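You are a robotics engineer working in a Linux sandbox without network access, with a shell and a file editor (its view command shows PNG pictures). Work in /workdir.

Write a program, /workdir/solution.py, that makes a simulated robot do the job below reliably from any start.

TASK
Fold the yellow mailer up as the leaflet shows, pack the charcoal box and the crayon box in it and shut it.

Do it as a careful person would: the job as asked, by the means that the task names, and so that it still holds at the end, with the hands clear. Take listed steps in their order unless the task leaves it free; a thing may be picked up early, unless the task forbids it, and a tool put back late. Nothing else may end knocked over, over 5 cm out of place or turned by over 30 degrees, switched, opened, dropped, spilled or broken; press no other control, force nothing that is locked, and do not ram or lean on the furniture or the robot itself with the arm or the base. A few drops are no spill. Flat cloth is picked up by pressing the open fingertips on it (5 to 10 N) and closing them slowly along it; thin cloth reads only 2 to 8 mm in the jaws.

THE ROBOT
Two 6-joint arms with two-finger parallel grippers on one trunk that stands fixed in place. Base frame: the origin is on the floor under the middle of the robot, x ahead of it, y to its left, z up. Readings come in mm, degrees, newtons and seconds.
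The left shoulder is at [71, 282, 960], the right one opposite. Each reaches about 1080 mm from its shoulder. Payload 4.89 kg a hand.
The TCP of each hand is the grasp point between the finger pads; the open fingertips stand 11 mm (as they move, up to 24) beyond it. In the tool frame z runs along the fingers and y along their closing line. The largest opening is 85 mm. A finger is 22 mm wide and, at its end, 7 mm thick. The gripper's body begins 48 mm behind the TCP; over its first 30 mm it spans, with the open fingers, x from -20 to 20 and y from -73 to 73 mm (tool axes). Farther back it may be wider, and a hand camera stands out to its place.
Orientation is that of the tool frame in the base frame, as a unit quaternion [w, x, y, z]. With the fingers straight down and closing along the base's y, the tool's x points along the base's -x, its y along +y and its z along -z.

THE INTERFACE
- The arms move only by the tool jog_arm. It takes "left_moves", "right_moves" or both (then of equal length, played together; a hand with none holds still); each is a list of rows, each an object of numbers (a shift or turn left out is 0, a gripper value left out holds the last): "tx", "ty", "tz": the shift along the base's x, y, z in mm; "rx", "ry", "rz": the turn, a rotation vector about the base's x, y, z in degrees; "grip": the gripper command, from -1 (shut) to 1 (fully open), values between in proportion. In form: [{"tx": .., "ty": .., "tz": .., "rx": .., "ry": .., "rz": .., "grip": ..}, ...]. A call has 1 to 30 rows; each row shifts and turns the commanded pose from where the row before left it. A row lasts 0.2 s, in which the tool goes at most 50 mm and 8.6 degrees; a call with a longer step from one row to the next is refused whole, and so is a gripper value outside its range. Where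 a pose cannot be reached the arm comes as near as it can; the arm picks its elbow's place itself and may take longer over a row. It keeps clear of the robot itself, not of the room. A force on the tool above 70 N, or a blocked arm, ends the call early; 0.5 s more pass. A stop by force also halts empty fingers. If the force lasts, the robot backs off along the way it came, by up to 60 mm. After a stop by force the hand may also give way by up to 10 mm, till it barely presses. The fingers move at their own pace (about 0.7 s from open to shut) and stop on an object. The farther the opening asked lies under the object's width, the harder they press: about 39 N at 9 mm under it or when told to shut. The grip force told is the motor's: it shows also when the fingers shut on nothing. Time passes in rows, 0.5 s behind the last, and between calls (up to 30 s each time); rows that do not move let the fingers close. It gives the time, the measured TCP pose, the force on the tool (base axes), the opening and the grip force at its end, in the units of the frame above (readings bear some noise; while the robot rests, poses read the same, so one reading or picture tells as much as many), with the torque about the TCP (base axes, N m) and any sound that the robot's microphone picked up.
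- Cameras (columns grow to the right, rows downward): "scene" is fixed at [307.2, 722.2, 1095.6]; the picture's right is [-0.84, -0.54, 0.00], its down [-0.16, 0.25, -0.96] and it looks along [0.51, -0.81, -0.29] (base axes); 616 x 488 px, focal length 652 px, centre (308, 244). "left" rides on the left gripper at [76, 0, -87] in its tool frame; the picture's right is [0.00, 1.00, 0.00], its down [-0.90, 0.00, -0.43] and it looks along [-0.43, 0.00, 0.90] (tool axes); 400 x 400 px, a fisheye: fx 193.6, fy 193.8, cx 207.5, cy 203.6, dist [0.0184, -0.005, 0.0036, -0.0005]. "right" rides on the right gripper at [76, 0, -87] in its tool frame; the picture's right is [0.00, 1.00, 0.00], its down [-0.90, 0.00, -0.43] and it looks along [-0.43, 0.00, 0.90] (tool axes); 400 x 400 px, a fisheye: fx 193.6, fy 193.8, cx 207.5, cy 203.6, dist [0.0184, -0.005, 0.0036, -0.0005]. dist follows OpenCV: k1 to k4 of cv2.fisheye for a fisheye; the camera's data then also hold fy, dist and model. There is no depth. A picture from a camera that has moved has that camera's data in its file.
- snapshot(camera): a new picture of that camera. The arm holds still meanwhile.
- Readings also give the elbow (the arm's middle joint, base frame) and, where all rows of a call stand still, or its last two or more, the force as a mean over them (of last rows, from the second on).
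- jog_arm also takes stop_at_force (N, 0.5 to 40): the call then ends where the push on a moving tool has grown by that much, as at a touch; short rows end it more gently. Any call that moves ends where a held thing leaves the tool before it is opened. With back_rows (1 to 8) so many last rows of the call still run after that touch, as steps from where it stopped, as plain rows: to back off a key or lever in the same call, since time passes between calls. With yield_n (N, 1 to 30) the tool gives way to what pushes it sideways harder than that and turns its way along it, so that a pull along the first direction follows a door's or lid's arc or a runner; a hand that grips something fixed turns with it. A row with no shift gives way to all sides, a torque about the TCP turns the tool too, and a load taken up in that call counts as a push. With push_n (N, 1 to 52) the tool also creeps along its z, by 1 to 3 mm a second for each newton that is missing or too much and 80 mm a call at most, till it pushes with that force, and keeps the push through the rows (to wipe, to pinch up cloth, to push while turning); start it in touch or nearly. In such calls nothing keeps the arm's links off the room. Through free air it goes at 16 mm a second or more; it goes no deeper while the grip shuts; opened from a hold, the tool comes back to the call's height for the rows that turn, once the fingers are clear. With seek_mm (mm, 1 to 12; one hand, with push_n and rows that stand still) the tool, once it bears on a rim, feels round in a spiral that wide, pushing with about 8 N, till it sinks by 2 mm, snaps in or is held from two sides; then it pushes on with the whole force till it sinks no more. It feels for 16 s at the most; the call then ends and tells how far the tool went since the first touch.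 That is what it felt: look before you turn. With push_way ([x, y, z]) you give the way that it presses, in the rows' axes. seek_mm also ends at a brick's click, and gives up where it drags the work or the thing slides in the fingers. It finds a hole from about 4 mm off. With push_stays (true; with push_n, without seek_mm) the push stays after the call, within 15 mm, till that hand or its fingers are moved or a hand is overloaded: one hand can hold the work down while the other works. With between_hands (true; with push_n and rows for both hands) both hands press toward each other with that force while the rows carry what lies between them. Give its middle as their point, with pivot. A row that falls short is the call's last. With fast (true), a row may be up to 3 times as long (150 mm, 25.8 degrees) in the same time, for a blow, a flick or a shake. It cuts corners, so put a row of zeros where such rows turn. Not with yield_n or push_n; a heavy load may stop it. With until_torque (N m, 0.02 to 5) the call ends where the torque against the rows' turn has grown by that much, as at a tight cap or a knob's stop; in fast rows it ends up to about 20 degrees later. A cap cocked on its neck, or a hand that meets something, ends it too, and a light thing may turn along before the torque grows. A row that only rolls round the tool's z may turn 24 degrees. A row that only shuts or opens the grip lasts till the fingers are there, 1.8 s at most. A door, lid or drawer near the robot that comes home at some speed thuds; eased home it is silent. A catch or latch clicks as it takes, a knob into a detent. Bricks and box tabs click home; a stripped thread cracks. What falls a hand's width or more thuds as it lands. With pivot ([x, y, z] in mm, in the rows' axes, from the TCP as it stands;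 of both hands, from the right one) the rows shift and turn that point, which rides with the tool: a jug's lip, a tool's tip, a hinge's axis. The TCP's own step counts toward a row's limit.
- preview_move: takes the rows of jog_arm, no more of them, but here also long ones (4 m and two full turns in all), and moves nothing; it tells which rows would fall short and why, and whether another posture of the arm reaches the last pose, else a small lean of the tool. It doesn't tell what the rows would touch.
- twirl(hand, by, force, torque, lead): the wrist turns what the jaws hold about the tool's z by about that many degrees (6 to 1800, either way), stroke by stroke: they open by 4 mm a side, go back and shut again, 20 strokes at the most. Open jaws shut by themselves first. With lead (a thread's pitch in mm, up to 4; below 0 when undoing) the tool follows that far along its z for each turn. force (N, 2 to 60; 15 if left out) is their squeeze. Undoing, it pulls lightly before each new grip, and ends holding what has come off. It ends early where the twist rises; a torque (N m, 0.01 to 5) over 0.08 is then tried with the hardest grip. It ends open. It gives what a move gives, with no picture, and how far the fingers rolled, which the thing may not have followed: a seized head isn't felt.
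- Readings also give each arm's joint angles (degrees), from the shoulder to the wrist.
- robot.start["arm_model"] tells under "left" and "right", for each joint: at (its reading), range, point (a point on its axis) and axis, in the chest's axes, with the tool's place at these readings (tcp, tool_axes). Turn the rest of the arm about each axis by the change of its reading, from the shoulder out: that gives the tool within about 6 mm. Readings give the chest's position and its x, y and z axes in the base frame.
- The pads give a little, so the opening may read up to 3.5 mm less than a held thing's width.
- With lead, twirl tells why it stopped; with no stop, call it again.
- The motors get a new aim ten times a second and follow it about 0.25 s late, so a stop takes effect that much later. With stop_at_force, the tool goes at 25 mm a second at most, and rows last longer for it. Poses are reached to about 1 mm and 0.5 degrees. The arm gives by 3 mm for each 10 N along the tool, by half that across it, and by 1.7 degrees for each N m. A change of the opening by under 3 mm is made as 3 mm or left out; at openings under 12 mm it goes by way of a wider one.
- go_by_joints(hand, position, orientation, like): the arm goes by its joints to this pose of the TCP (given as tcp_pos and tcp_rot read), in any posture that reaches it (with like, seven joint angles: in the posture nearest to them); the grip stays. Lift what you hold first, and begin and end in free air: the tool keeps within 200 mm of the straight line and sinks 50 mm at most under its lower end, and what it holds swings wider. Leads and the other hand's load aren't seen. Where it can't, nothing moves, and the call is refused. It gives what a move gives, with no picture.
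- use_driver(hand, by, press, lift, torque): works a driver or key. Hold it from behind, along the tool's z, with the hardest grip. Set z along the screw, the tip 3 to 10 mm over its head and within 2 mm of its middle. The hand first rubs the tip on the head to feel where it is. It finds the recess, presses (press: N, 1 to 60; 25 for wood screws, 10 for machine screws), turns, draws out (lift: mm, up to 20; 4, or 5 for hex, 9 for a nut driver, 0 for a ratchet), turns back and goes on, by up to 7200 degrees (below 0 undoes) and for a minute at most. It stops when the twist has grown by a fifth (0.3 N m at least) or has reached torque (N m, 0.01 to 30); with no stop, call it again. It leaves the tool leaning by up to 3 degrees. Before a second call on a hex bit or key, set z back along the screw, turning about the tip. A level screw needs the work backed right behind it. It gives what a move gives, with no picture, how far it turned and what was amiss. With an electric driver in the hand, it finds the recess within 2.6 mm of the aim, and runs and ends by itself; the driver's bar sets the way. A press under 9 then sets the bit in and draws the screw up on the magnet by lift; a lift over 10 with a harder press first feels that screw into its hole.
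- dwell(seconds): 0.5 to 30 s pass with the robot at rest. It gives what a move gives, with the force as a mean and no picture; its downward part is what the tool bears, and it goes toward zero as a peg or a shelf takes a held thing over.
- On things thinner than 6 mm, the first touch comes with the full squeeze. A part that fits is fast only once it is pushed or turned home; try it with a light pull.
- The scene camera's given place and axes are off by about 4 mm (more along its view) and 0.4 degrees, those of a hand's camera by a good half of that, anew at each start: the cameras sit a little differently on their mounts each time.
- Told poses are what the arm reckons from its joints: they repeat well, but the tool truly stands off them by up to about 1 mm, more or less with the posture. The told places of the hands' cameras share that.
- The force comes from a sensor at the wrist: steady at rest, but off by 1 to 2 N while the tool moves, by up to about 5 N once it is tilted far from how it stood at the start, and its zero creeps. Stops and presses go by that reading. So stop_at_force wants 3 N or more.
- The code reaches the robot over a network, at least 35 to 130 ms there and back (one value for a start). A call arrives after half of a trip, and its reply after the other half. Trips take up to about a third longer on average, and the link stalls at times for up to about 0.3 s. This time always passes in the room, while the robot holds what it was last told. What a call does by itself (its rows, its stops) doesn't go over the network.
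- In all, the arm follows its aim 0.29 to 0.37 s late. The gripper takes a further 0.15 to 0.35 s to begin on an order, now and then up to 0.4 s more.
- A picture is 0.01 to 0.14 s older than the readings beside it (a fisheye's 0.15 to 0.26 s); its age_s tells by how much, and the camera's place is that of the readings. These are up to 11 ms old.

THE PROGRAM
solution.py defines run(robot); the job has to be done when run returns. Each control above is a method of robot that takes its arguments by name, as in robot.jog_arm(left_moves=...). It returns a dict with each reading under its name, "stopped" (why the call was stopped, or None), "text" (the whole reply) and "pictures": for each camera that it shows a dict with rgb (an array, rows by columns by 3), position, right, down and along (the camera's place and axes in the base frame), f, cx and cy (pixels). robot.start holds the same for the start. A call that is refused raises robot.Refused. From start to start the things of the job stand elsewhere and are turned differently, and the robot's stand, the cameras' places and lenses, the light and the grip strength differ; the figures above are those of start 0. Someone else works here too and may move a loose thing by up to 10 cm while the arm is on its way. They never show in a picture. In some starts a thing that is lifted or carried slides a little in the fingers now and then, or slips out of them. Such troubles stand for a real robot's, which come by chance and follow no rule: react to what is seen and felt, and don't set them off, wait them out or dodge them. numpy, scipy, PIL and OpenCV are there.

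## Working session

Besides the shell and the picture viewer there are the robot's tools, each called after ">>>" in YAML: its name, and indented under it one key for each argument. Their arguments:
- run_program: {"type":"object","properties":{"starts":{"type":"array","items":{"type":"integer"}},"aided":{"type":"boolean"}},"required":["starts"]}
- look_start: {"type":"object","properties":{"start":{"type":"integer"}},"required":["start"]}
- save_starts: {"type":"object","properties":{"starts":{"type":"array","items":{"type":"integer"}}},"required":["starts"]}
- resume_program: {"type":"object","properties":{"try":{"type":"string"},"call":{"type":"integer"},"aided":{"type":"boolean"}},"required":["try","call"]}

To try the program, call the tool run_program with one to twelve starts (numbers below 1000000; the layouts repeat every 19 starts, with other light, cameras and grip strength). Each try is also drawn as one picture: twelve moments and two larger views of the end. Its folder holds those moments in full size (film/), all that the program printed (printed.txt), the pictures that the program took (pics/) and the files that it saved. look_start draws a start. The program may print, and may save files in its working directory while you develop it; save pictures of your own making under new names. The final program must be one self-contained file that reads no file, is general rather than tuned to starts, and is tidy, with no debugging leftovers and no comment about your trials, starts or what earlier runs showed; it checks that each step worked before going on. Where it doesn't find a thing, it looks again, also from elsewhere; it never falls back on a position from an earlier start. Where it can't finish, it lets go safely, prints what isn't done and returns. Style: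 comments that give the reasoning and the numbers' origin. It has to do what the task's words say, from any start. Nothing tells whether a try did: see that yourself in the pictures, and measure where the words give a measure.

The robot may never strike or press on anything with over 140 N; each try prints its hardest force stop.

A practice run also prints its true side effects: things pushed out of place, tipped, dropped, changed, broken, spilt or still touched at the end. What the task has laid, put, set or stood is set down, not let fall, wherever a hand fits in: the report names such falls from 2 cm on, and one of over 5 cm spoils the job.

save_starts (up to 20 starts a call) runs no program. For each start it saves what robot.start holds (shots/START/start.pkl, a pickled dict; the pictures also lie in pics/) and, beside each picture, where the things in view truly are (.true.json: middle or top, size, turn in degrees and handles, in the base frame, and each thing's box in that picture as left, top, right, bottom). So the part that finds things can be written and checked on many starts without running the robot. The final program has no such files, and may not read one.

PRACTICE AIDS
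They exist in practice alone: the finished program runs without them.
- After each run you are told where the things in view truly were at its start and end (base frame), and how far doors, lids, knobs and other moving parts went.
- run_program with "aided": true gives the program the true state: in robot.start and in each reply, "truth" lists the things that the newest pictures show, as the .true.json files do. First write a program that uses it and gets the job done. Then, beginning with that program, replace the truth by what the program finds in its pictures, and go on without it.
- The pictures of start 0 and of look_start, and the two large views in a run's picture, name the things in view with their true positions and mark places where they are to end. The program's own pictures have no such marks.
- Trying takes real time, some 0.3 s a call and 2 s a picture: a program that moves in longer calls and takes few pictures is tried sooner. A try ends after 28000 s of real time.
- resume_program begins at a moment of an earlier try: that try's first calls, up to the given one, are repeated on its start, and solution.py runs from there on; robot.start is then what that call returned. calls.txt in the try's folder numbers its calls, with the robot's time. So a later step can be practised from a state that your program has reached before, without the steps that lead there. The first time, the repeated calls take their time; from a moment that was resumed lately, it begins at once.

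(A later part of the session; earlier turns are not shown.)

>>> run_program:
  starts: [0,1,2,3,4,5,6,7,8,9,10,11]
  aided: true

```text
start 0: the program ran to its end; ended at 994 s after 429 calls; force stops 0; side effects: kit charcoal was dropped, not set down; charcoal box was let fall 6 cm into its place; picture: runs/065_start0/film.png
truly, at the start (base frame, mm): yellow mailer middle [758.0, -20.0, 741.0], turned 27.0 degrees; charcoal box middle [812.0, 296.0, 748.0], turned -58.0 degrees; yellow mailer inside top [756.0, -17.0, 743.0], turned 27.0 degrees; crayon box middle [900.0, -337.0, 748.0], turned -11.0 degrees; yellow mailer tuck flap middle [647.0, 200.0, 741.0], turned to -0.0 degrees (shut 90.0, open 0.0); yellow mailer right lid wing middle [773.0, 175.0, 741.0], turned to 0.0 degrees (shut 90.0, open 0.0); yellow mailer left inner wall middle [589.0, -105.0, 741.0], turned to 0.0 degrees (shut 90.0, open 0.0); yellow mailer lid middle [682.0, 129.0, 741.0], turned to -0.0 degrees (shut 90.0, open 0.0); yellow mailer left wall top middle [619.0, -90.0, 741.0], turned to -0.0 degrees (shut 90.0, open 0.0); yellow mailer left front ear middle [696.0, -145.0, 741.0], turned to -0.0 degrees (shut 90.0, open 0.0); yellow mailer left outer wall middle [649.0, -75.0, 741.0], turned to -0.0 degrees (shut 90.0, open 0.0); yellow mailer left lid wing middle [591.0, 84.0, 741.0], turned to 0.0 degrees (shut 90.0, open 0.0); yellow mailer right back ear middle [820.0, 104.0, 741.0], turned to 0.0 degrees (shut 90.0, open 0.0); yellow mailer back wall middle [720.0, 55.0, 741.0], turned to -0.0 degrees (shut 90.0, open 0.0); yellow mailer left back ear middle [621.0, 4.0, 741.0], turned to 0.0 degrees (shut 90.0, open 0.0); yellow mailer front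 wall middle [795.0, -96.0, 741.0], turned to 0.0 degrees (shut 90.0, open 0.0)
truly, at the end (base frame, mm): charcoal box middle [634.0, 14.0, 768.0], turned -91.0 degrees; yellow mailer right wall top middle [659.0, -87.0, 803.0], turned to 81.3 degrees (shut 90.0, open 0.0); yellow mailer left wall top middle [657.0, 88.0, 803.0], turned to 84.4 degrees (shut 90.0, open 0.0); yellow mailer left lid wing middle [655.0, 80.0, 786.0], turned to 88.8 degrees (shut 90.0, open 0.0); yellow mailer right lid wing middle [657.0, -75.0, 786.0], turned to 99.4 degrees (shut 90.0, open 0.0); yellow mailer right outer wall middle [659.0, -91.0, 772.0], turned to 89.6 degrees (shut 90.0, open 0.0); yellow mailer left outer wall middle [657.0, 91.0, 772.0], turned to 89.6 degrees (shut 90.0, open 0.0); yellow mailer lid middle [659.0, 0.0, 808.0], turned to 82.4 degrees (shut 90.0, open 0.0); yellow mailer tuck flap middle [607.0, 0.0, 787.0], turned to 96.3 degrees (shut 90.0, open 0.0); yellow mailer front wall middle [604.0, 0.0, 772.0], turned to 89.1 degrees (shut 90.0, open 0.0)
truly, parts that move: yellow mailer tuck flap turns from 90 (shut) to 0 (open) degrees: -0 at the start, -0.7 to 111.4 on the way, 96.3 at the end; yellow mailer right lid wing turns from 90 (shut) to 0 (open) degrees: 0 at the start, -19.6 to 171.1 on the way, 99.4 at the end; yellow mailer left inner wall turns from 90 (shut) to 0 (open) degrees: 0 at the start, 0 to 110.6 on the way, 94.9 at the end; yellow mailer lid turns from 90 (shut) to 0 (open) degrees: -0 at the start, -19.6 to 82.4 on the way, 82.4 at the end; yellow mailer left wall top turns from 90 (shut) to 0 (open) degrees: -0 at the start, -0.5 to 87 on the way, 84.4 at the end; yellow mailer left front ear turns from 90 (shut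) to 0 (open) degrees: -0 at the start, -7.8 to 154.7 on the way, 89.5 at the end; yellow mailer left outer wall turns from 90 (shut) to 0 (open) degrees: -0 at the start, -0 to 92.4 on the way, 89.6 at the end; yellow mailer left lid wing turns from 90 (shut) to 0 (open) degrees: 0 at the start, 0 to 165.5 on the way, 88.8 at the end
STAGED ch30
While trying to pack the charcoal box: staged
The mailer is folded, packed and shut.
calls 429 real 1400s step 15 again {15: 3}

start 1: the program ran to its end; ended at 1024 s after 430 calls; force stops 0; side effects: none; picture: runs/065_start1/film.png
truly, at the start (base frame, mm): yellow mailer middle [630.0, 72.0, 741.0], turned -80.0 degrees; charcoal box middle [792.0, 329.0, 748.0], turned 64.0 degrees; yellow mailer inside top [634.0, 73.0, 743.0], turned -80.0 degrees; crayon box middle [685.0, -235.0, 748.0], turned 79.0 degrees; yellow mailer right inner wall middle [662.0, -114.0, 741.0], turned to 0.0 degrees (shut 90.0, open 0.0); yellow mailer right wall top middle [657.0, -81.0, 741.0], turned to 0.0 degrees (shut 90.0, open 0.0); yellow mailer right outer wall middle [651.0, -48.0, 741.0], turned to -0.0 degrees (shut 90.0, open 0.0); yellow mailer right front ear middle [567.0, -52.0, 741.0], turned to -0.0 degrees (shut 90.0, open 0.0); yellow mailer right back ear middle [731.0, -24.0, 741.0], turned to 0.0 degrees (shut 90.0, open 0.0); yellow mailer left inner wall middle [599.0, 258.0, 741.0], turned to 0.0 degrees (shut 90.0, open 0.0); yellow mailer right lid wing middle [813.0, 0.0, 741.0], turned to 0.0 degrees (shut 90.0, open 0.0); yellow mailer left wall top middle [604.0, 225.0, 741.0], turned to 0.0 degrees (shut 90.0, open 0.0); yellow mailer front wall middle [548.0, 58.0, 741.0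], turned to 0.0 degrees (shut 90.0, open 0.0); yellow mailer back wall middle [714.0, 86.0, 741.0], turned to -0.0 degrees (shut 90.0, open 0.0); yellow mailer left outer wall middle [610.0, 192.0, 741.0], turned to -0.0 degrees (shut 90.0, open 0.0); yellow mailer left front ear middle [530.0, 167.0, 741.0], turned to -0.0 degrees (shut 90.0, open 0.0)
truly, at the end (base frame, mm): yellow mailer right wall top middle [656.0, -77.0, 803.0], turned to 80.1 degrees (shut 90.0, open 0.0); yellow mailer left wall top middle [677.0, 97.0, 803.0], turned to 82.8 degrees (shut 90.0, open 0.0); yellow mailer right outer wall middle [655.0, -80.0, 772.0], turned to 89.6 degrees (shut 90.0, open 0.0); yellow mailer left outer wall middle [677.0, 101.0, 772.0], turned to 89.6 degrees (shut 90.0, open 0.0); yellow mailer right inner wall middle [656.0, -73.0, 774.0], turned to 99.2 degrees (shut 90.0, open 0.0); yellow mailer right lid wing middle [658.0, -66.0, 778.0], turned to 97.0 degrees (shut 90.0, open 0.0); yellow mailer left inner wall middle [677.0, 94.0, 773.0], turned to 96.4 degrees (shut 90.0, open 0.0); yellow mailer lid middle [667.0, 10.0, 800.0], turned to 91.3 degrees (shut 90.0, open 0.0); yellow mailer front wall middle [612.0, 17.0, 772.0], turned to 89.2 degrees (shut 90.0, open 0.0); leaflet middle [1093.0, 36.0, 873.0], turned -90.0 degrees
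truly, parts that move: yellow mailer right inner wall turns from 90 (shut) to 0 (open) degrees: 0 at the start, 0 to 107.6 on the way, 99.2 at the end; yellow mailer right wall top turns from 90 (shut) to 0 (open) degrees: 0 at the start, -0.9 to 99.8 on the way, 80.1 at the end; yellow mailer right outer wall turns from 90 (shut) to 0 (open) degrees: -0 at the start, -0 to 90.4 on the way, 89.6 at the end; yellow mailer right front ear turns from 90 (shut) to 0 (open) degrees: -0 at the start, -10.1 to 149.7 on the way, 89.5 at the end; yellow mailer right back ear turns from 90 (shut) to 0 (open) degrees: 0 at the start, -10.8 to 152.7 on the way, 89.5 at the end; yellow mailer left inner wall turns from 90 (shut) to 0 (open) degrees: 0 at the start, 0 to 110.6 on the way, 96.4 at the end; yellow mailer right lid wing turns from 90 (shut) to 0 (open) degrees: 0 at the start, -18.9 to 167 on the way, 97 at the end; yellow mailer left wall top turns from 90 (shut) to 0 (open) degrees: 0 at the start, -1.1 to 84.2 on the way, 82.8 at the end
STAGED ch50
While trying to pack the charcoal box: staged
While trying to pack the charcoal box: the charcoal box does not go in
The mailer is folded, packed and shut.
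calls 430 real 1347s step 15 again {12: 3}

start 2: the program ran to its end; ended at 977 s after 416 calls; force stops 0; side effects: none; picture: runs/065_start2/film.png
truly, at the start (base frame, mm): yellow mailer middle [717.0, -40.0, 741.0], turned -128.0 degrees; charcoal box middle [861.0, 270.0, 748.0], turned -97.0 degrees; yellow mailer inside top [720.0, -42.0, 743.0], turned -128.0 degrees; crayon box middle [693.0, -296.0, 748.0], turned -172.0 degrees; yellow mailer right inner wall middle [600.0, -188.0, 741.0], turned to 0.0 degrees (shut 90.0, open 0.0); yellow mailer right lid wing middle [786.0, -224.0, 741.0], turned to 0.0 degrees (shut 90.0, open 0.0); yellow mailer left front ear middle [720.0, 99.0, 741.0], turned to -0.0 degrees (shut 90.0, open 0.0); yellow mailer right back ear middle [714.0, -179.0, 741.0], turned to 0.0 degrees (shut 90.0, open 0.0); yellow mailer right wall top middle [621.0, -162.0, 741.0], turned to 0.0 degrees (shut 90.0, open 0.0); yellow mailer front wall middle [651.0, 12.0, 741.0], turned to 0.0 degrees (shut 90.0, open 0.0); yellow mailer right outer wall middle [642.0, -136.0, 741.0], turned to -0.0 degrees (shut 90.0, open 0.0); yellow mailer left outer wall middle [792.0, 56.0, 741.0], turned to -0.0 degrees (shut 90.0, open 0.0); yellow mailer left wall top middle [813.0, 82.0, 741.0], turned to 0.0 degrees (shut 90.0, open 0.0); yellow mailer left inner wall middle [834.0, 108.0, 741.0], turned to 0.0 degrees (shut 90.0, open 0.0); yellow mailer right front ear middle [583.0, -76.0, 741.0], turned to -0.0 degrees (shut 90.0, open 0.0); yellow mailer lid middle [849.0, -144.0, 741.0], turned to -0.0 degrees (shut 90.0, open 0.0)
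truly, at the end (base frame, mm): yellow mailer middle [659.0, -1.0, 741.0], turned -90.0 degrees; yellow mailer right wall top middle [659.0, -89.0, 803.0], turned to 80.2 degrees (shut 90.0, open 0.0); yellow mailer left wall top middle [658.0, 86.0, 803.0], turned to 82.1 degrees (shut 90.0, open 0.0); yellow mailer right outer wall middle [659.0, -92.0, 772.0], turned to 89.6 degrees (shut 90.0, open 0.0); yellow mailer left outer wall middle [658.0, 90.0, 772.0], turned to 89.6 degrees (shut 90.0, open 0.0); yellow mailer right inner wall middle [659.0, -85.0, 774.0], turned to 99.1 degrees (shut 90.0, open 0.0); yellow mailer left inner wall middle [658.0, 83.0, 773.0], turned to 97.2 degrees (shut 90.0, open 0.0); yellow mailer lid middle [659.0, -1.0, 800.0], turned to 91.3 degrees (shut 90.0, open 0.0); yellow mailer front wall middle [604.0, -2.0, 772.0], turned to 89.2 degrees (shut 90.0, open 0.0)
truly, parts that move: yellow mailer right inner wall turns from 90 (shut) to 0 (open) degrees: 0 at the start, 0 to 106.3 on the way, 99.1 at the end; yellow mailer right lid wing turns from 90 (shut) to 0 (open) degrees: 0 at the start, -19.2 to 168 on the way, 97.6 at the end; yellow mailer left front ear turns from 90 (shut) to 0 (open) degrees: -0 at the start, -7 to 154 on the way, 89.5 at the end; yellow mailer right back ear turns from 90 (shut) to 0 (open) degrees: 0 at the start, -10.9 to 151.4 on the way, 89.5 at the end; yellow mailer right wall top turns from 90 (shut) to 0 (open) degrees: 0 at the start, -1 to 98.9 on the way, 80.2 at the end; yellow mailer front wall turns from 90 (shut) to 0 (open) degrees: 0 at the start, 0 to 138.2 on the way, 89.2 at the end; yellow mailer right outer wall turns from 90 (shut) to 0 (open) degrees: -0 at the start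, -0 to 90.4 on the way, 89.6 at the end; yellow mailer left outer wall turns from 90 (shut) to 0 (open) degrees: -0 at the start, -0 to 92.4 on the way, 89.6 at the end
STAGED ch72
While trying to pack the charcoal box: staged
The mailer is folded, packed and shut.
calls 416 real 1329s step 15 again {12: 2}

start 3: the program ran to its end; ended at 877 s after 395 calls; force stops 0; side effects: none; picture: runs/065_start3/film.png
truly, at the start (base frame, mm): yellow mailer middle [711.0, 14.0, 741.0], turned -26.0 degrees; charcoal box middle [639.0, 381.0, 748.0], turned -98.0 degrees; yellow mailer inside top [712.0, 17.0, 743.0], turned -26.0 degrees; crayon box middle [620.0, -418.0, 748.0], turned 72.0 degrees; yellow mailer left lid wing middle [691.0, 209.0, 741.0], turned to 0.0 degrees (shut 90.0, open 0.0); yellow mailer tuck flap middle [817.0, 236.0, 741.0], turned to -0.0 degrees (shut 90.0, open 0.0); yellow mailer lid middle [783.0, 165.0, 741.0], turned to -0.0 degrees (shut 90.0, open 0.0); yellow mailer left back ear middle [646.0, 137.0, 741.0], turned to 0.0 degrees (shut 90.0, open 0.0); yellow mailer right front ear middle [775.0, -109.0, 741.0], turned to -0.0 degrees (shut 90.0, open 0.0); yellow mailer front wall middle [674.0, -62.0, 741.0], turned to 0.0 degrees (shut 90.0, open 0.0); yellow mailer back wall middle [747.0, 90.0, 741.0], turned to -0.0 degrees (shut 90.0, open 0.0); yellow mailer left front ear middle [574.0, -13.0, 741.0], turned to -0.0 degrees (shut 90.0, open 0.0); yellow mailer right lid wing middle [875.0, 121.0, 741.0], turned to 0.0 degrees (shut 90.0, open 0.0); yellow mailer right outer wall middle [820.0, -39.0, 741.0], turned to -0.0 degrees (shut 90.0, open 0.0); yellow mailer left wall top middle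 [571.0, 81.0, 741.0], turned to -0.0 degrees (shut 90.0, open 0.0); yellow mailer left outer wall middle [601.0, 66.0, 741.0], turned to -0.0 degrees (shut 90.0, open 0.0)
truly, at the end (base frame, mm): yellow mailer middle [654.0, 0.0, 741.0], turned -87.0 degrees; charcoal box middle [625.0, 115.0, 791.0], turned 93.0 degrees; yellow mailer inside top [658.0, 0.0, 743.0], turned -87.0 degrees; crayon box middle [658.0, 1.0, 751.0], turned 3.0 degrees; yellow mailer left lid wing middle [705.0, 105.0, 855.0], turned to 0.1 degrees (shut 90.0, open 0.0); yellow mailer right lid wing middle [714.0, -99.0, 855.0], turned to 3.8 degrees (shut 90.0, open 0.0); yellow mailer right wall top middle [658.0, -88.0, 803.0], turned to 80.2 degrees (shut 90.0, open 0.0); yellow mailer left wall top middle [650.0, 88.0, 803.0], turned to 80.1 degrees (shut 90.0, open 0.0); yellow mailer right outer wall middle [659.0, -91.0, 772.0], turned to 89.6 degrees (shut 90.0, open 0.0); yellow mailer left outer wall middle [650.0, 91.0, 772.0], turned to 89.6 degrees (shut 90.0, open 0.0); yellow mailer right inner wall middle [658.0, -84.0, 774.0], turned to 99.0 degrees (shut 90.0, open 0.0); yellow mailer left inner wall middle [650.0, 84.0, 774.0], turned to 99.1 degrees (shut 90.0, open 0.0); yellow mailer tuck flap middle [713.0, 3.0, 934.0], turned to 0.1 degrees (shut 90.0, open 0.0); yellow mailer lid middle [710.0, 3.0, 855.0], turned to -0.9 degrees (shut 90.0, open 0.0); yellow mailer front wall middle [600.0, -3.0, 772.0], turned to 89.4 degrees (shut 90.0, open 0.0); yellow mailer back wall middle [708.0, 3.0, 772.0], turned to 89.3 degrees (shut 90.0, open 0.0)
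truly, parts that move: yellow mailer left lid wing turns from 90 (shut) to 0 (open) degrees: 0 at the start, 0 to 0.1 on the way, 0.1 at the end; yellow mailer tuck flap turns from 90 (shut) to 0 (open) degrees: -0 at the start, -0 to 0.1 on the way, 0.1 at the end; yellow mailer lid turns from 90 (shut) to 0 (open) degrees: -0 at the start, -4.6 to 3.8 on the way, -0.9 at the end; yellow mailer left back ear turns from 90 (shut) to 0 (open) degrees: 0 at the start, -0.8 to 154.4 on the way, 89.5 at the end; yellow mailer right front ear turns from 90 (shut) to 0 (open) degrees: -0 at the start, -7.5 to 150.1 on the way, 89.5 at the end; yellow mailer front wall turns from 90 (shut) to 0 (open) degrees: 0 at the start, 0 to 138.5 on the way, 89.4 at the end; yellow mailer back wall turns from 90 (shut) to 0 (open) degrees: -0 at the start, -0 to 140.7 on the way, 89.3 at the end; yellow mailer left front ear turns from 90 (shut) to 0 (open) degrees: -0 at the start, -7.5 to 154.2 on the way, 89.5 at the end
STAGED ch88
While trying to pack the crayon box: stopped in row 9 (right hand): the held thing left the tool; the commanded pose is now the measured one
While trying to pack the charcoal box: staged
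While trying to pack the charcoal box: the fingers came down on the charcoal box
While trying to pack the charcoal box: the fingers came down on the charcoal box
While trying to pack the charcoal box: the fingers came down on the charcoal box
Stopped, as could not pack the charcoal box. Not done: pack the charcoal box, fold in the left wing, fold in the right wing, shut the lid
calls 395 real 1159s step 12 again {11: 2, 12: 4}

start 4: the program ran to its end; ended at 915 s after 422 calls; force stops 0; side effects: none; picture: runs/065_start4/film.png
truly, at the start (base frame, mm): yellow mailer middle [650.0, -6.0, 741.0], turned -79.0 degrees; charcoal box middle [714.0, 335.0, 748.0], turned -7.0 degrees; yellow mailer inside top [654.0, -5.0, 743.0], turned -79.0 degrees; crayon box middle [582.0, -315.0, 748.0], turned -47.0 degrees; yellow mailer right front ear middle [590.0, -131.0, 741.0], turned to -0.0 degrees (shut 90.0, open 0.0); yellow mailer right wall top middle [681.0, -158.0, 741.0], turned to 0.0 degrees (shut 90.0, open 0.0); yellow mailer right outer wall middle [674.0, -125.0, 741.0], turned to -0.0 degrees (shut 90.0, open 0.0); yellow mailer right inner wall middle [687.0, -191.0, 741.0], turned to 0.0 degrees (shut 90.0, open 0.0); yellow mailer front wall middle [568.0, -22.0, 741.0], turned to 0.0 degrees (shut 90.0, open 0.0); yellow mailer left inner wall middle [613.0, 179.0, 741.0], turned to 0.0 degrees (shut 90.0, open 0.0); yellow mailer left wall top middle [620.0, 147.0, 741.0], turned to 0.0 degrees (shut 90.0, open 0.0); yellow mailer left outer wall middle [627.0, 114.0, 741.0], turned to -0.0 degrees (shut 90.0, open 0.0); yellow mailer left front ear middle [547.0, 87.0, 741.0], turned to -0.0 degrees (shut 90.0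, open 0.0); yellow mailer right back ear middle [753.0, -98.0, 741.0], turned to 0.0 degrees (shut 90.0, open 0.0); yellow mailer left back ear middle [710.0, 120.0, 741.0], turned to 0.0 degrees (shut 90.0, open 0.0); yellow mailer back wall middle [733.0, 11.0, 741.0], turned to -0.0 degrees (shut 90.0, open 0.0)
truly, at the end (base frame, mm): yellow mailer right wall top middle [659.0, -91.0, 803.0], turned to 81.3 degrees (shut 90.0, open 0.0); yellow mailer left wall top middle [658.0, 85.0, 803.0], turned to 83.4 degrees (shut 90.0, open 0.0); yellow mailer right outer wall middle [659.0, -94.0, 772.0], turned to 89.6 degrees (shut 90.0, open 0.0); yellow mailer left outer wall middle [658.0, 88.0, 772.0], turned to 89.6 degrees (shut 90.0, open 0.0); yellow mailer right inner wall middle [659.0, -87.0, 774.0], turned to 97.9 degrees (shut 90.0, open 0.0); yellow mailer right lid wing middle [660.0, -81.0, 778.0], turned to 94.4 degrees (shut 90.0, open 0.0); yellow mailer left inner wall middle [658.0, 81.0, 773.0], turned to 95.9 degrees (shut 90.0, open 0.0); yellow mailer lid middle [659.0, -3.0, 800.0], turned to 91.3 degrees (shut 90.0, open 0.0); yellow mailer front wall middle [604.0, -3.0, 772.0], turned to 89.2 degrees (shut 90.0, open 0.0); leaflet middle [1073.0, 81.0, 873.0], turned -86.0 degrees
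truly, parts that move: yellow mailer right front ear turns from 90 (shut) to 0 (open) degrees: -0 at the start, -11.6 to 149.5 on the way, 89.5 at the end; yellow mailer right wall top turns from 90 (shut) to 0 (open) degrees: 0 at the start, -1 to 99 on the way, 81.3 at the end; yellow mailer right outer wall turns from 90 (shut) to 0 (open) degrees: -0 at the start, -0 to 90.4 on the way, 89.6 at the end; yellow mailer right inner wall turns from 90 (shut) to 0 (open) degrees: 0 at the start, 0 to 110 on the way, 97.9 at the end; yellow mailer front wall turns from 90 (shut) to 0 (open) degrees: 0 at the start, 0 to 140.5 on the way, 89.2 at the end; yellow mailer left inner wall turns from 90 (shut) to 0 (open) degrees: 0 at the start, 0 to 110.6 on the way, 95.9 at the end; yellow mailer left wall top turns from 90 (shut) to 0 (open) degrees: 0 at the start, -1.2 to 84.9 on the way, 83.4 at the end; yellow mailer left outer wall turns from 90 (shut) to 0 (open) degrees: -0 at the start, -0 to 91.6 on the way, 89.6 at the end
STAGED ch105
While trying to pack the crayon box: stopped in row 4 (right hand): the held thing left the tool; the commanded pose is now the measured one
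While trying to pack the charcoal box: staged
The mailer is folded, packed and shut.
calls 422 real 1253s step 15 again {11: 2, 12: 2}

start 5: the program ran to its end; ended at 910 s after 420 calls; force stops 0; side effects: none; picture: runs/065_start5/film.png
truly, at the start (base frame, mm): yellow mailer middle [698.0, 84.0, 741.0], turned 121.0 degrees; charcoal box middle [834.0, 260.0, 748.0], turned -156.0 degrees; yellow mailer inside top [694.0, 82.0, 743.0], turned 121.0 degrees; crayon box middle [720.0, -353.0, 748.0], turned 138.0 degrees; yellow mailer right inner wall middle [599.0, 245.0, 741.0], turned to 0.0 degrees (shut 90.0, open 0.0); yellow mailer right wall top middle [617.0, 216.0, 741.0], turned to 0.0 degrees (shut 90.0, open 0.0); yellow mailer right outer wall middle [634.0, 187.0, 741.0], turned to -0.0 degrees (shut 90.0, open 0.0); yellow mailer right front ear middle [711.0, 222.0, 741.0], turned to -0.0 degrees (shut 90.0, open 0.0); yellow mailer left lid wing middle [608.0, -91.0, 741.0], turned to 0.0 degrees (shut 90.0, open 0.0); yellow mailer tuck flap middle [487.0, -45.0, 741.0], turned to -0.0 degrees (shut 90.0, open 0.0); yellow mailer right back ear middle [569.0, 135.0, 741.0], turned to 0.0 degrees (shut 90.0, open 0.0); yellow mailer lid middle [555.0, -4.0, 741.0], turned to -0.0 degrees (shut 90.0, open 0.0); yellow mailer left back ear middle [685.0, -55.0, 741.0], turned to 0.0 degrees (shut 90.0, open 0.0); yellow mailer front wall middle [769.0, 128.0, 741.0], turned to 0.0 degrees (shut 90.0, open 0.0); yellow mailer right lid wing middle [501.0, 83.0, 741.0], turned to 0.0 degrees (shut 90.0, open 0.0); yellow mailer back wall middle [625.0, 39.0, 741.0], turned to -0.0 degrees (shut 90.0, open 0.0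)
truly, at the end (base frame, mm): yellow mailer right wall top middle [661.0, -86.0, 803.0], turned to 81.1 degrees (shut 90.0, open 0.0); yellow mailer left wall top middle [664.0, 89.0, 803.0], turned to 78.6 degrees (shut 90.0, open 0.0); yellow mailer right outer wall middle [661.0, -90.0, 772.0], turned to 89.6 degrees (shut 90.0, open 0.0); yellow mailer right inner wall middle [661.0, -83.0, 774.0], turned to 98.2 degrees (shut 90.0, open 0.0); yellow mailer left outer wall middle [664.0, 92.0, 772.0], turned to 89.7 degrees (shut 90.0, open 0.0); yellow mailer right lid wing middle [662.0, -75.0, 778.0], turned to 98.5 degrees (shut 90.0, open 0.0); yellow mailer left inner wall middle [664.0, 85.0, 774.0], turned to 100.6 degrees (shut 90.0, open 0.0); yellow mailer lid middle [663.0, 1.0, 800.0], turned to 91.3 degrees (shut 90.0, open 0.0); yellow mailer front wall middle [608.0, 2.0, 772.0], turned to 89.2 degrees (shut 90.0, open 0.0); leaflet middle [1064.0, -8.0, 873.0], turned -88.0 degrees
truly, parts that move: yellow mailer right inner wall turns from 90 (shut) to 0 (open) degrees: 0 at the start, 0 to 120.4 on the way, 98.2 at the end; yellow mailer right wall top turns from 90 (shut) to 0 (open) degrees: 0 at the start, -1 to 82.4 on the way, 81.1 at the end; yellow mailer right outer wall turns from 90 (shut) to 0 (open) degrees: -0 at the start, -0 to 90.4 on the way, 89.6 at the end; yellow mailer right front ear turns from 90 (shut) to 0 (open) degrees: -0 at the start, -10.6 to 149.9 on the way, 89.5 at the end; yellow mailer left lid wing turns from 90 (shut) to 0 (open) degrees: 0 at the start, 0 to 164.9 on the way, 95.4 at the end; yellow mailer tuck flap turns from 90 (shut) to 0 (open) degrees: -0 at the start, -0 to 115.7 on the way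, 88.3 at the end; yellow mailer right back ear turns from 90 (shut) to 0 (open) degrees: 0 at the start, -10 to 152.7 on the way, 89.5 at the end; yellow mailer lid turns from 90 (shut) to 0 (open) degrees: -0 at the start, -19.5 to 91.3 on the way, 91.3 at the end
STAGED ch125
While trying to pack the charcoal box: stopped in row 7 (left hand): the held thing left the tool; the commanded pose is now the measured one
The mailer is folded, packed and shut.
calls 420 real 1345s step 15 again {12: 2}

start 6: the program ran to its end; ended at 897 s after 395 calls; force stops 0; side effects: none; picture: runs/065_start6/film.png
truly, at the start (base frame, mm): yellow mailer middle [707.0, 52.0, 741.0], turned -61.0 degrees; charcoal box middle [688.0, 355.0, 748.0], turned -108.0 degrees; yellow mailer inside top [710.0, 54.0, 743.0], turned -61.0 degrees; crayon box middle [789.0, -286.0, 748.0], turned 171.0 degrees; yellow mailer right front ear middle [689.0, -86.0, 741.0], turned to -0.0 degrees (shut 90.0, open 0.0); yellow mailer front wall middle [633.0, 11.0, 741.0], turned to 0.0 degrees (shut 90.0, open 0.0); yellow mailer right outer wall middle [766.0, -54.0, 741.0], turned to -0.0 degrees (shut 90.0, open 0.0); yellow mailer right wall top middle [783.0, -83.0, 741.0], turned to 0.0 degrees (shut 90.0, open 0.0); yellow mailer right inner wall middle [799.0, -112.0, 741.0], turned to 0.0 degrees (shut 90.0, open 0.0); yellow mailer left front ear middle [580.0, 108.0, 741.0], turned to -0.0 degrees (shut 90.0, open 0.0); yellow mailer left inner wall middle [614.0, 216.0, 741.0], turned to 0.0 degrees (shut 90.0, open 0.0); yellow mailer right back ear middle [834.0, -4.0, 741.0], turned to 0.0 degrees (shut 90.0, open 0.0); yellow mailer left wall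 top middle [630.0, 187.0, 741.0], turned to 0.0 degrees (shut 90.0, open 0.0); yellow mailer left outer wall middle [647.0, 158.0, 741.0], turned to -0.0 degrees (shut 90.0, open 0.0); yellow mailer back wall middle [780.0, 94.0, 741.0], turned to -0.0 degrees (shut 90.0, open 0.0); yellow mailer left back ear middle [724.0, 190.0, 741.0], turned to 0.0 degrees (shut 90.0, open 0.0)
truly, at the end (base frame, mm): yellow mailer right wall top middle [659.0, -89.0, 803.0], turned to 81.4 degrees (shut 90.0, open 0.0); yellow mailer left wall top middle [652.0, 86.0, 803.0], turned to 83.4 degrees (shut 90.0, open 0.0); yellow mailer right outer wall middle [659.0, -92.0, 772.0], turned to 89.6 degrees (shut 90.0, open 0.0); yellow mailer left outer wall middle [652.0, 90.0, 772.0], turned to 89.6 degrees (shut 90.0, open 0.0); yellow mailer right inner wall middle [658.0, -85.0, 774.0], turned to 97.8 degrees (shut 90.0, open 0.0); yellow mailer left inner wall middle [652.0, 83.0, 773.0], turned to 95.9 degrees (shut 90.0, open 0.0); yellow mailer lid middle [656.0, -1.0, 800.0], turned to 91.3 degrees (shut 90.0, open 0.0); yellow mailer front wall middle [601.0, -3.0, 772.0], turned to 89.2 degrees (shut 90.0, open 0.0)
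truly, parts that move: yellow mailer right front ear turns from 90 (shut) to 0 (open) degrees: -0 at the start, -9.7 to 151.9 on the way, 89.5 at the end; yellow mailer front wall turns from 90 (shut) to 0 (open) degrees: 0 at the start, 0 to 139.6 on the way, 89.2 at the end; yellow mailer right outer wall turns from 90 (shut) to 0 (open) degrees: -0 at the start, -0 to 90.4 on the way, 89.6 at the end; yellow mailer right wall top turns from 90 (shut) to 0 (open) degrees: 0 at the start, -1 to 99 on the way, 81.4 at the end; yellow mailer right inner wall turns from 90 (shut) to 0 (open) degrees: 0 at the start, 0 to 107.4 on the way, 97.8 at the end; yellow mailer left front ear turns from 90 (shut) to 0 (open) degrees: -0 at the start, -9.7 to 152 on the way, 89.5 at the end; yellow mailer left inner wall turns from 90 (shut) to 0 (open) degrees: 0 at the start, 0 to 111.1 on the way, 95.9 at the end; yellow mailer right back ear turns from 90 (shut) to 0 (open) degrees: 0 at the start, -10.6 to 149.9 on the way, 89.5 at the end
STAGED ch145
While trying to pack the charcoal box: staged
The mailer is folded, packed and shut.
calls 395 real 1241s step 15 again {12: 2}

start 7: the program ran to its end; ended at 824 s after 358 calls; force stops 0; side effects: kit crayons was dropped, not set down; crayon box was let fall 8 cm into its place; picture: runs/065_start7/film.png
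truly, at the start (base frame, mm): yellow mailer middle [631.0, 43.0, 741.0], turned -92.0 degrees; charcoal box middle [793.0, 324.0, 748.0], turned -100.0 degrees; yellow mailer inside top [635.0, 43.0, 743.0], turned -92.0 degrees; crayon box middle [793.0, -208.0, 748.0], turned 114.0 degrees; yellow mailer right inner wall middle [626.0, -146.0, 741.0], turned to 0.0 degrees (shut 90.0, open 0.0); yellow mailer right front ear middle [545.0, -66.0, 741.0], turned to -0.0 degrees (shut 90.0, open 0.0); yellow mailer right wall top middle [627.0, -113.0, 741.0], turned to 0.0 degrees (shut 90.0, open 0.0); yellow mailer right outer wall middle [628.0, -79.0, 741.0], turned to -0.0 degrees (shut 90.0, open 0.0); yellow mailer left inner wall middle [636.0, 231.0, 741.0], turned to 0.0 degrees (shut 90.0, open 0.0); yellow mailer right back ear middle [711.0, -71.0, 741.0], turned to 0.0 degrees (shut 90.0, open 0.0); yellow mailer left wall top middle [635.0, 198.0, 741.0], turned to 0.0 degrees (shut 90.0, open 0.0); yellow mailer front wall middle [547.0, 45.0, 741.0], turned to 0.0 degrees (shut 90.0, open 0.0); yellow mailer left outer wall middle [634.0, 164.0, 741.0], turned to -0.0 degrees (shut 90.0, open 0.0); yellow mailer left back ear middle [717.0, 152.0, 741.0], turned to 0.0 degrees (shut 90.0, open 0.0); yellow mailer back wall middle [716.0, 41.0, 741.0], turned to -0.0 degrees (shut 90.0, open 0.0); yellow mailer left lid wing middle [801.0, 140.0, 741.0], turned to 0.0 degrees (shut 90.0, open 0.0)
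truly, at the end (base frame, mm): yellow mailer middle [656.0, 4.0, 741.0], turned -89.0 degrees; yellow mailer right wall top middle [658.0, -83.0, 803.0], turned to 79.9 degrees (shut 90.0, open 0.0); yellow mailer left wall top middle [654.0, 92.0, 803.0], turned to 79.8 degrees (shut 90.0, open 0.0); yellow mailer right outer wall middle [658.0, -87.0, 772.0], turned to 89.6 degrees (shut 90.0, open 0.0); yellow mailer left outer wall middle [654.0, 95.0, 772.0], turned to 89.6 degrees (shut 90.0, open 0.0); yellow mailer right front ear middle [627.0, -84.0, 771.0], turned to 89.5 degrees (shut 90.0, open 0.0); yellow mailer right inner wall middle [658.0, -80.0, 774.0], turned to 99.3 degrees (shut 90.0, open 0.0); yellow mailer left inner wall middle [654.0, 88.0, 774.0], turned to 99.4 degrees (shut 90.0, open 0.0); yellow mailer right lid wing middle [659.0, -73.0, 778.0], turned to 96.4 degrees (shut 90.0, open 0.0); yellow mailer lid middle [656.0, 4.0, 800.0], turned to 91.3 degrees (shut 90.0, open 0.0); yellow mailer tuck flap middle [605.0, 3.0, 771.0], turned to 88.3 degrees (shut 90.0, open 0.0); yellow mailer front wall middle [602.0, 3.0, 772.0], turned to 89.2 degrees (shut 90.0, open 0.0); leaflet middle [1064.0, 66.0, 873.0], turned -89.0 degrees
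truly, parts that move: yellow mailer right inner wall turns from 90 (shut) to 0 (open) degrees: 0 at the start, 0 to 107.1 on the way, 99.3 at the end; yellow mailer right front ear turns from 90 (shut) to 0 (open) degrees: -0 at the start, -7.7 to 151 on the way, 89.5 at the end; yellow mailer right wall top turns from 90 (shut) to 0 (open) degrees: 0 at the start, -0.6 to 99 on the way, 79.9 at the end; yellow mailer right outer wall turns from 90 (shut) to 0 (open) degrees: -0 at the start, -0 to 90.4 on the way, 89.6 at the end; yellow mailer left inner wall turns from 90 (shut) to 0 (open) degrees: 0 at the start, 0 to 110.8 on the way, 99.4 at the end; yellow mailer right back ear turns from 90 (shut) to 0 (open) degrees: 0 at the start, -10.3 to 153.7 on the way, 89.5 at the end; yellow mailer left wall top turns from 90 (shut) to 0 (open) degrees: 0 at the start, -0.8 to 81.9 on the way, 79.8 at the end; yellow mailer front wall turns from 90 (shut) to 0 (open) degrees: 0 at the start, 0 to 138.6 on the way, 89.2 at the end
STAGED cr62
While trying to pack the crayon box: staged
The mailer is folded, packed and shut.
calls 358 real 1176s step 15 again {}

start 8: the program ran to its end; ended at 1003 s after 445 calls; force stops 0; side effects: kit crayons was dropped, not set down; crayon box was let fall 7 cm into its place; picture: runs/065_start8/film.png
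truly, at the start (base frame, mm): yellow mailer middle [677.0, 42.0, 741.0], turned -151.0 degrees; charcoal box middle [763.0, 326.0, 748.0], turned 3.0 degrees; yellow mailer inside top [679.0, 38.0, 743.0], turned -151.0 degrees; crayon box middle [736.0, -369.0, 748.0], turned -155.0 degrees; yellow mailer left front ear middle [735.0, 168.0, 741.0], turned to -0.0 degrees (shut 90.0, open 0.0); yellow mailer right lid wing middle [668.0, -154.0, 741.0], turned to 0.0 degrees (shut 90.0, open 0.0); yellow mailer front wall middle [637.0, 116.0, 741.0], turned to 0.0 degrees (shut 90.0, open 0.0); yellow mailer right back ear middle [619.0, -85.0, 741.0], turned to 0.0 degrees (shut 90.0, open 0.0); yellow mailer left wall top middle [814.0, 116.0, 741.0], turned to 0.0 degrees (shut 90.0, open 0.0); yellow mailer left outer wall middle [784.0, 100.0, 741.0], turned to -0.0 degrees (shut 90.0, open 0.0); yellow mailer left inner wall middle [843.0, 132.0, 741.0], turned to 0.0 degrees (shut 90.0, open 0.0); yellow mailer lid middle [757.0, -106.0, 741.0], turned to -0.0 degrees (shut 90.0, open 0.0); yellow mailer tuck flap middle [795.0, -175.0, 741.0], turned to -0.0 degrees (shut 90.0, open 0.0); yellow mailer right wall top middle [541.0, -33.0, 741.0], turned to -0.0 degrees (shut 90.0, open 0.0); yellow mailer right inner wall middle [511.0, -48.0, 741.0], turned to -0.0 degrees (shut 90.0, open 0.0); yellow mailer back wall middle [717.0, -33.0, 741.0], turned to -0.0 degrees (shut 90.0, open 0.0)
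truly, at the end (base frame, mm): yellow mailer middle [656.0, 3.0, 741.0], turned -90.0 degrees; charcoal box middle [623.0, 22.0, 763.0], turned -90.0 degrees; yellow mailer right wall top middle [656.0, -85.0, 803.0], turned to 80.4 degrees (shut 90.0, open 0.0); yellow mailer left wall top middle [656.0, 90.0, 803.0], turned to 83.1 degrees (shut 90.0, open 0.0); yellow mailer right lid wing middle [651.0, -74.0, 800.0], turned to 97.5 degrees (shut 90.0, open 0.0); yellow mailer left lid wing middle [651.0, 80.0, 800.0], turned to 95.6 degrees (shut 90.0, open 0.0); yellow mailer right outer wall middle [656.0, -88.0, 772.0], turned to 89.6 degrees (shut 90.0, open 0.0); yellow mailer left outer wall middle [656.0, 94.0, 772.0], turned to 89.6 degrees (shut 90.0, open 0.0); yellow mailer right inner wall middle [656.0, -81.0, 774.0], turned to 98.9 degrees (shut 90.0, open 0.0); yellow mailer lid middle [659.0, 3.0, 821.0], turned to 68.8 degrees (shut 90.0, open 0.0); yellow mailer tuck flap middle [607.0, 3.0, 812.0], turned to 103.3 degrees (shut 90.0, open 0.0); yellow mailer front wall middle [601.0, 3.0, 772.0], turned to 89.0 degrees (shut 90.0, open 0.0); yellow mailer back wall middle [709.0, 3.0, 772.0], turned to 91.0 degrees (shut 90.0, open 0.0)
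truly, parts that move: yellow mailer left front ear turns from 90 (shut) to 0 (open) degrees: -0 at the start, -10.2 to 150.6 on the way, 89.5 at the end; yellow mailer right lid wing turns from 90 (shut) to 0 (open) degrees: 0 at the start, -18.3 to 167.8 on the way, 97.5 at the end; yellow mailer front wall turns from 90 (shut) to 0 (open) degrees: 0 at the start, 0 to 139.8 on the way, 89 at the end; yellow mailer right back ear turns from 90 (shut) to 0 (open) degrees: 0 at the start, -10.1 to 153.7 on the way, 89.5 at the end; yellow mailer left wall top turns from 90 (shut) to 0 (open) degrees: 0 at the start, -1 to 84.4 on the way, 83.1 at the end; yellow mailer left outer wall turns from 90 (shut) to 0 (open) degrees: -0 at the start, -0 to 91.1 on the way, 89.6 at the end; yellow mailer left inner wall turns from 90 (shut) to 0 (open) degrees: 0 at the start, 0 to 110.1 on the way, 96.2 at the end; yellow mailer lid turns from 90 (shut) to 0 (open) degrees: -0 at the start, -19.6 to 72 on the way, 68.8 at the end
STAGED cr75
While trying to pack the crayon box: staged
Stopped, as could not shut the lid. Not done: shut the lid
calls 445 real 1412s step 15 again {15: 4}

start 9: the program ran to its end; ended at 738 s after 334 calls; force stops 0; side effects: none; picture: runs/065_start9/film.png
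truly, at the start (base frame, mm): yellow mailer middle [691.0, 82.0, 741.0], turned -127.0 degrees; charcoal box middle [671.0, 371.0, 748.0], turned -43.0 degrees; yellow mailer inside top [694.0, 79.0, 743.0], turned -127.0 degrees; crayon box middle [781.0, -293.0, 748.0], turned 105.0 degrees; yellow mailer right inner wall middle [578.0, -69.0, 741.0], turned to 0.0 degrees (shut 90.0, open 0.0); yellow mailer right wall top middle [598.0, -43.0, 741.0], turned to 0.0 degrees (shut 90.0, open 0.0); yellow mailer left front ear middle [691.0, 221.0, 741.0], turned to -0.0 degrees (shut 90.0, open 0.0); yellow mailer front wall middle [624.0, 132.0, 741.0], turned to 0.0 degrees (shut 90.0, open 0.0); yellow mailer right outer wall middle [618.0, -16.0, 741.0], turned to -0.0 degrees (shut 90.0, open 0.0); yellow mailer right back ear middle [691.0, -57.0, 741.0], turned to 0.0 degrees (shut 90.0, open 0.0); yellow mailer right front ear middle [558.0, 43.0, 741.0], turned to -0.0 degrees (shut 90.0, open 0.0); yellow mailer left outer wall middle [764.0, 179.0, 741.0], turned to -0.0 degrees (shut 90.0, open 0.0); yellow mailer left wall top middle [784.0, 206.0, 741.0], turned to 0.0 degrees (shut 90.0, open 0.0); yellow mailer left inner wall middle [804.0, 233.0, 741.0], turned to 0.0 degrees (shut 90.0, open 0.0); yellow mailer right lid wing middle [764.0, -100.0, 741.0], turned to 0.0 degrees (shut 90.0, open 0.0); yellow mailer back wall middle [759.0, 31.0, 741.0], turned to -0.0 degrees (shut 90.0, open 0.0)
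truly, at the end (base frame, mm): yellow mailer middle [652.0, 3.0, 741.0], turned -89.0 degrees; charcoal box middle [687.0, 380.0, 748.0], turned 0.0 degrees; yellow mailer inside top [656.0, 3.0, 743.0], turned -89.0 degrees; crayon box middle [645.0, -83.0, 813.0], turned 179.0 degrees; yellow mailer right lid wing middle [709.0, -98.0, 855.0], turned to 2.0 degrees (shut 90.0, open 0.0); yellow mailer left lid wing middle [708.0, 106.0, 855.0], turned to 0.1 degrees (shut 90.0, open 0.0); yellow mailer left wall top middle [651.0, 91.0, 803.0], turned to 80.7 degrees (shut 90.0, open 0.0); yellow mailer right outer wall middle [653.0, -88.0, 772.0], turned to 89.6 degrees (shut 90.0, open 0.0); yellow mailer left outer wall middle [651.0, 94.0, 772.0], turned to 89.6 degrees (shut 90.0, open 0.0); yellow mailer right inner wall middle [653.0, -81.0, 774.0], turned to 98.1 degrees (shut 90.0, open 0.0); yellow mailer left inner wall middle [651.0, 87.0, 774.0], turned to 98.5 degrees (shut 90.0, open 0.0); yellow mailer tuck flap middle [712.0, 4.0, 934.0], turned to 0.1 degrees (shut 90.0, open 0.0); yellow mailer left back ear middle [682.0, 91.0, 771.0], turned to 89.5 degrees (shut 90.0, open 0.0); yellow mailer lid middle [709.0, 4.0, 855.0], turned to -1.3 degrees (shut 90.0, open 0.0); yellow mailer front wall middle [598.0, 3.0, 772.0], turned to 89.4 degrees (shut 90.0, open 0.0); yellow mailer back wall middle [707.0, 4.0, 772.0], turned to 89.1 degrees (shut 90.0, open 0.0)
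truly, parts that move: yellow mailer right inner wall turns from 90 (shut) to 0 (open) degrees: 0 at the start, 0 to 99.4 on the way, 98.1 at the end; yellow mailer right wall top turns from 90 (shut) to 0 (open) degrees: 0 at the start, -0.6 to 98.6 on the way, 81.1 at the end; yellow mailer left front ear turns from 90 (shut) to 0 (open) degrees: -0 at the start, -9.6 to 153.2 on the way, 89.5 at the end; yellow mailer front wall turns from 90 (shut) to 0 (open) degrees: 0 at the start, 0 to 139.5 on the way, 89.4 at the end; yellow mailer right outer wall turns from 90 (shut) to 0 (open) degrees: -0 at the start, -0 to 90.4 on the way, 89.6 at the end; yellow mailer right back ear turns from 90 (shut) to 0 (open) degrees: 0 at the start, -10.7 to 150.7 on the way, 89.5 at the end; yellow mailer right front ear turns from 90 (shut) to 0 (open) degrees: -0 at the start, -9.6 to 150.1 on the way, 89.5 at the end; yellow mailer left outer wall turns from 90 (shut) to 0 (open) degrees: -0 at the start, -0 to 92.3 on the way, 89.6 at the end
STAGED cr87
While trying to pack the crayon box: staged
While trying to pack the crayon box: the fingers came down on the crayon box
While trying to pack the crayon box: the fingers came down on the crayon box
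While trying to pack the crayon box: the fingers came down on the crayon box
Stopped, as could not pack the crayon box. Not done: pack the crayon box, pack the charcoal box, fold in the left wing, fold in the right wing, shut the lid
calls 334 real 995s step 11 again {11: 4}

start 10: the program ran to its end; ended at 910 s after 407 calls; force stops 0; side effects: none; picture: runs/065_start10/film.png
truly, at the start (base frame, mm): yellow mailer middle [772.0, -80.0, 741.0], turned -11.0 degrees; charcoal box middle [688.0, 325.0, 748.0], turned 42.0 degrees; yellow mailer inside top [773.0, -76.0, 743.0], turned -11.0 degrees; crayon box middle [755.0, -303.0, 748.0], turned 160.0 degrees; yellow mailer left lid wing middle [705.0, 105.0, 741.0], turned to 0.0 degrees (shut 90.0, open 0.0); yellow mailer tuck flap middle [821.0, 162.0, 741.0], turned to -0.0 degrees (shut 90.0, open 0.0); yellow mailer left front ear middle [647.0, -139.0, 741.0], turned to -0.0 degrees (shut 90.0, open 0.0); yellow mailer front wall middle [755.0, -162.0, 741.0], turned to 0.0 degrees (shut 90.0, open 0.0); yellow mailer lid middle [805.0, 84.0, 741.0], turned to -0.0 degrees (shut 90.0, open 0.0); yellow mailer left back ear middle [679.0, 24.0, 741.0], turned to 0.0 degrees (shut 90.0, open 0.0); yellow mailer right front ear middle [865.0, -183.0, 741.0], turned to -0.0 degrees (shut 90.0, open 0.0); yellow mailer left outer wall middle [653.0, -56.0, 741.0], turned to -0.0 degrees (shut 90.0, open 0.0); yellow mailer left wall top middle [620.0, -49.0, 741.0], turned to 0.0 degrees (shut 90.0, open 0.0); yellow mailer back wall middle [789.0, 3.0, 741.0], turned to -0.0 degrees (shut 90.0, open 0.0); yellow mailer left inner wall middle [587.0, -43.0, 741.0], turned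 to 0.0 degrees (shut 90.0, open 0.0); yellow mailer right lid wing middle [905.0, 64.0, 741.0], turned to 0.0 degrees (shut 90.0, open 0.0)
truly, at the end (base frame, mm): yellow mailer right wall top middle [664.0, -88.0, 803.0], turned to 80.5 degrees (shut 90.0, open 0.0); yellow mailer left wall top middle [655.0, 87.0, 803.0], turned to 80.8 degrees (shut 90.0, open 0.0); yellow mailer right outer wall middle [664.0, -92.0, 772.0], turned to 89.6 degrees (shut 90.0, open 0.0); yellow mailer left outer wall middle [655.0, 90.0, 772.0], turned to 89.6 degrees (shut 90.0, open 0.0); yellow mailer right inner wall middle [664.0, -85.0, 774.0], turned to 98.7 degrees (shut 90.0, open 0.0); yellow mailer right lid wing middle [664.0, -78.0, 778.0], turned to 96.2 degrees (shut 90.0, open 0.0); yellow mailer left inner wall middle [656.0, 83.0, 774.0], turned to 98.5 degrees (shut 90.0, open 0.0); yellow mailer lid middle [660.0, -1.0, 800.0], turned to 91.3 degrees (shut 90.0, open 0.0); yellow mailer front wall middle [605.0, -3.0, 772.0], turned to 89.2 degrees (shut 90.0, open 0.0)
truly, parts that move: yellow mailer left lid wing turns from 90 (shut) to 0 (open) degrees: 0 at the start, 0 to 165.2 on the way, 95.9 at the end; yellow mailer tuck flap turns from 90 (shut) to 0 (open) degrees: -0 at the start, -0.1 to 115.4 on the way, 88.3 at the end; yellow mailer left front ear turns from 90 (shut) to 0 (open) degrees: -0 at the start, -6.7 to 152.3 on the way, 89.5 at the end; yellow mailer front wall turns from 90 (shut) to 0 (open) degrees: 0 at the start, 0 to 138.1 on the way, 89.2 at the end; yellow mailer lid turns from 90 (shut) to 0 (open) degrees: -0 at the start, -19.8 to 91.3 on the way, 91.3 at the end; yellow mailer left back ear turns from 90 (shut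) to 0 (open) degrees: 0 at the start, -0.8 to 154.5 on the way, 89.5 at the end; yellow mailer right front ear turns from 90 (shut) to 0 (open) degrees: -0 at the start, -6.7 to 150.4 on the way, 89.5 at the end; yellow mailer left outer wall turns from 90 (shut) to 0 (open) degrees: -0 at the start, -0 to 91.6 on the way, 89.6 at the end
STAGED cr96
While trying to pack the crayon box: staged
The mailer is folded, packed and shut.
calls 407 real 1270s step 15 again {11: 2}

start 11: the program ran to its end; ended at 640 s after 282 calls; force stops 0; side effects: kit crayons was dropped, not set down; crayon box was let fall 6 cm into its place; picture: runs/065_start11/film.png
truly, at the start (base frame, mm): yellow mailer middle [665.0, -51.0, 741.0], turned -70.0 degrees; charcoal box middle [684.0, 391.0, 748.0], turned 33.0 degrees; yellow mailer inside top [669.0, -49.0, 743.0], turned -70.0 degrees; crayon box middle [652.0, -408.0, 748.0], turned 57.0 degrees; yellow mailer right front ear middle [626.0, -184.0, 741.0], turned to -0.0 degrees (shut 90.0, open 0.0); yellow mailer left inner wall middle [600.0, 126.0, 741.0], turned to 0.0 degrees (shut 90.0, open 0.0); yellow mailer left back ear middle [705.0, 83.0, 741.0], turned to 0.0 degrees (shut 90.0, open 0.0); yellow mailer left lid wing middle [787.0, 103.0, 741.0], turned to 0.0 degrees (shut 90.0, open 0.0); yellow mailer left wall top middle [611.0, 95.0, 741.0], turned to 0.0 degrees (shut 90.0, open 0.0); yellow mailer front wall middle [587.0, -80.0, 741.0], turned to 0.0 degrees (shut 90.0, open 0.0); yellow mailer left outer wall middle [623.0, 63.0, 741.0], turned to -0.0 degrees (shut 90.0, open 0.0); yellow mailer right outer wall middle [708.0, -164.0, 741.0], turned to -0.0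 degrees (shut 90.0, open 0.0); yellow mailer right wall top middle [720.0, -196.0, 741.0], turned to 0.0 degrees (shut 90.0, open 0.0); yellow mailer right inner wall middle [731.0, -227.0, 741.0], turned to 0.0 degrees (shut 90.0, open 0.0); yellow mailer lid middle [822.0, 8.0, 741.0], turned to -0.0 degrees (shut 90.0, open 0.0); yellow mailer back wall middle [745.0, -21.0, 741.0], turned to -0.0 degrees (shut 90.0, open 0.0)
truly, at the end (base frame, mm): yellow mailer middle [658.0, -6.0, 741.0], turned -87.0 degrees; charcoal box middle [687.0, 381.0, 748.0], turned 0.0 degrees; yellow mailer inside top [662.0, -6.0, 743.0], turned -87.0 degrees; crayon box middle [657.0, -123.0, 764.0], turned 8.0 degrees; yellow mailer right lid wing middle [719.0, -105.0, 855.0], turned to 3.9 degrees (shut 90.0, open 0.0); yellow mailer left lid wing middle [709.0, 99.0, 855.0], turned to 0.1 degrees (shut 90.0, open 0.0); yellow mailer tuck flap middle [717.0, -3.0, 934.0], turned to 0.1 degrees (shut 90.0, open 0.0); yellow mailer lid middle [715.0, -3.0, 855.0], turned to -0.7 degrees (shut 90.0, open 0.0); yellow mailer right wall top middle [663.0, -94.0, 803.0], turned to 80.0 degrees (shut 90.0, open 0.0); yellow mailer left wall top middle [653.0, 82.0, 803.0], turned to 86.2 degrees (shut 90.0, open 0.0); yellow mailer right back ear middle [694.0, -92.0, 771.0], turned to 89.5 degrees (shut 90.0, open 0.0); yellow mailer left back ear middle [684.0, 83.0, 771.0], turned to 89.5 degrees (shut 90.0, open 0.0); yellow mailer right outer wall middle [663.0, -97.0, 772.0], turned to 89.6 degrees (shut 90.0, open 0.0); yellow mailer right inner wall middle [663.0, -90.0, 774.0], turned to 99.3 degrees (shut 90.0, open 0.0); yellow mailer left outer wall middle [653.0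, 85.0, 772.0], turned to 89.5 degrees (shut 90.0, open 0.0); yellow mailer left inner wall middle [653.0, 78.0, 773.0], turned to 93.1 degrees (shut 90.0, open 0.0)
truly, parts that move: yellow mailer right front ear turns from 90 (shut) to 0 (open) degrees: -0 at the start, -8.3 to 150.1 on the way, 89.5 at the end; yellow mailer left inner wall turns from 90 (shut) to 0 (open) degrees: 0 at the start, 0 to 110.6 on the way, 93.1 at the end; yellow mailer left back ear turns from 90 (shut) to 0 (open) degrees: 0 at the start, -0.8 to 154 on the way, 89.5 at the end; yellow mailer left lid wing turns from 90 (shut) to 0 (open) degrees: 0 at the start, 0 to 0.1 on the way, 0.1 at the end; yellow mailer left wall top turns from 90 (shut) to 0 (open) degrees: 0 at the start, -0.8 to 87.5 on the way, 86.2 at the end; yellow mailer front wall turns from 90 (shut) to 0 (open) degrees: 0 at the start, 0 to 138.9 on the way, 89.3 at the end; yellow mailer left outer wall turns from 90 (shut) to 0 (open) degrees: -0 at the start, -0 to 91.5 on the way, 89.5 at the end; yellow mailer right outer wall turns from 90 (shut) to 0 (open) degrees: -0 at the start, -0 to 90.4 on the way, 89.6 at the end
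STAGED cr110
While trying to pack the crayon box: staged
Stopped, as the crayon box is not to be seen. Not done: pack the crayon box, pack the charcoal box, fold in the left wing, fold in the right wing, shut the lid
calls 282 real 911s step 11 again {}
```

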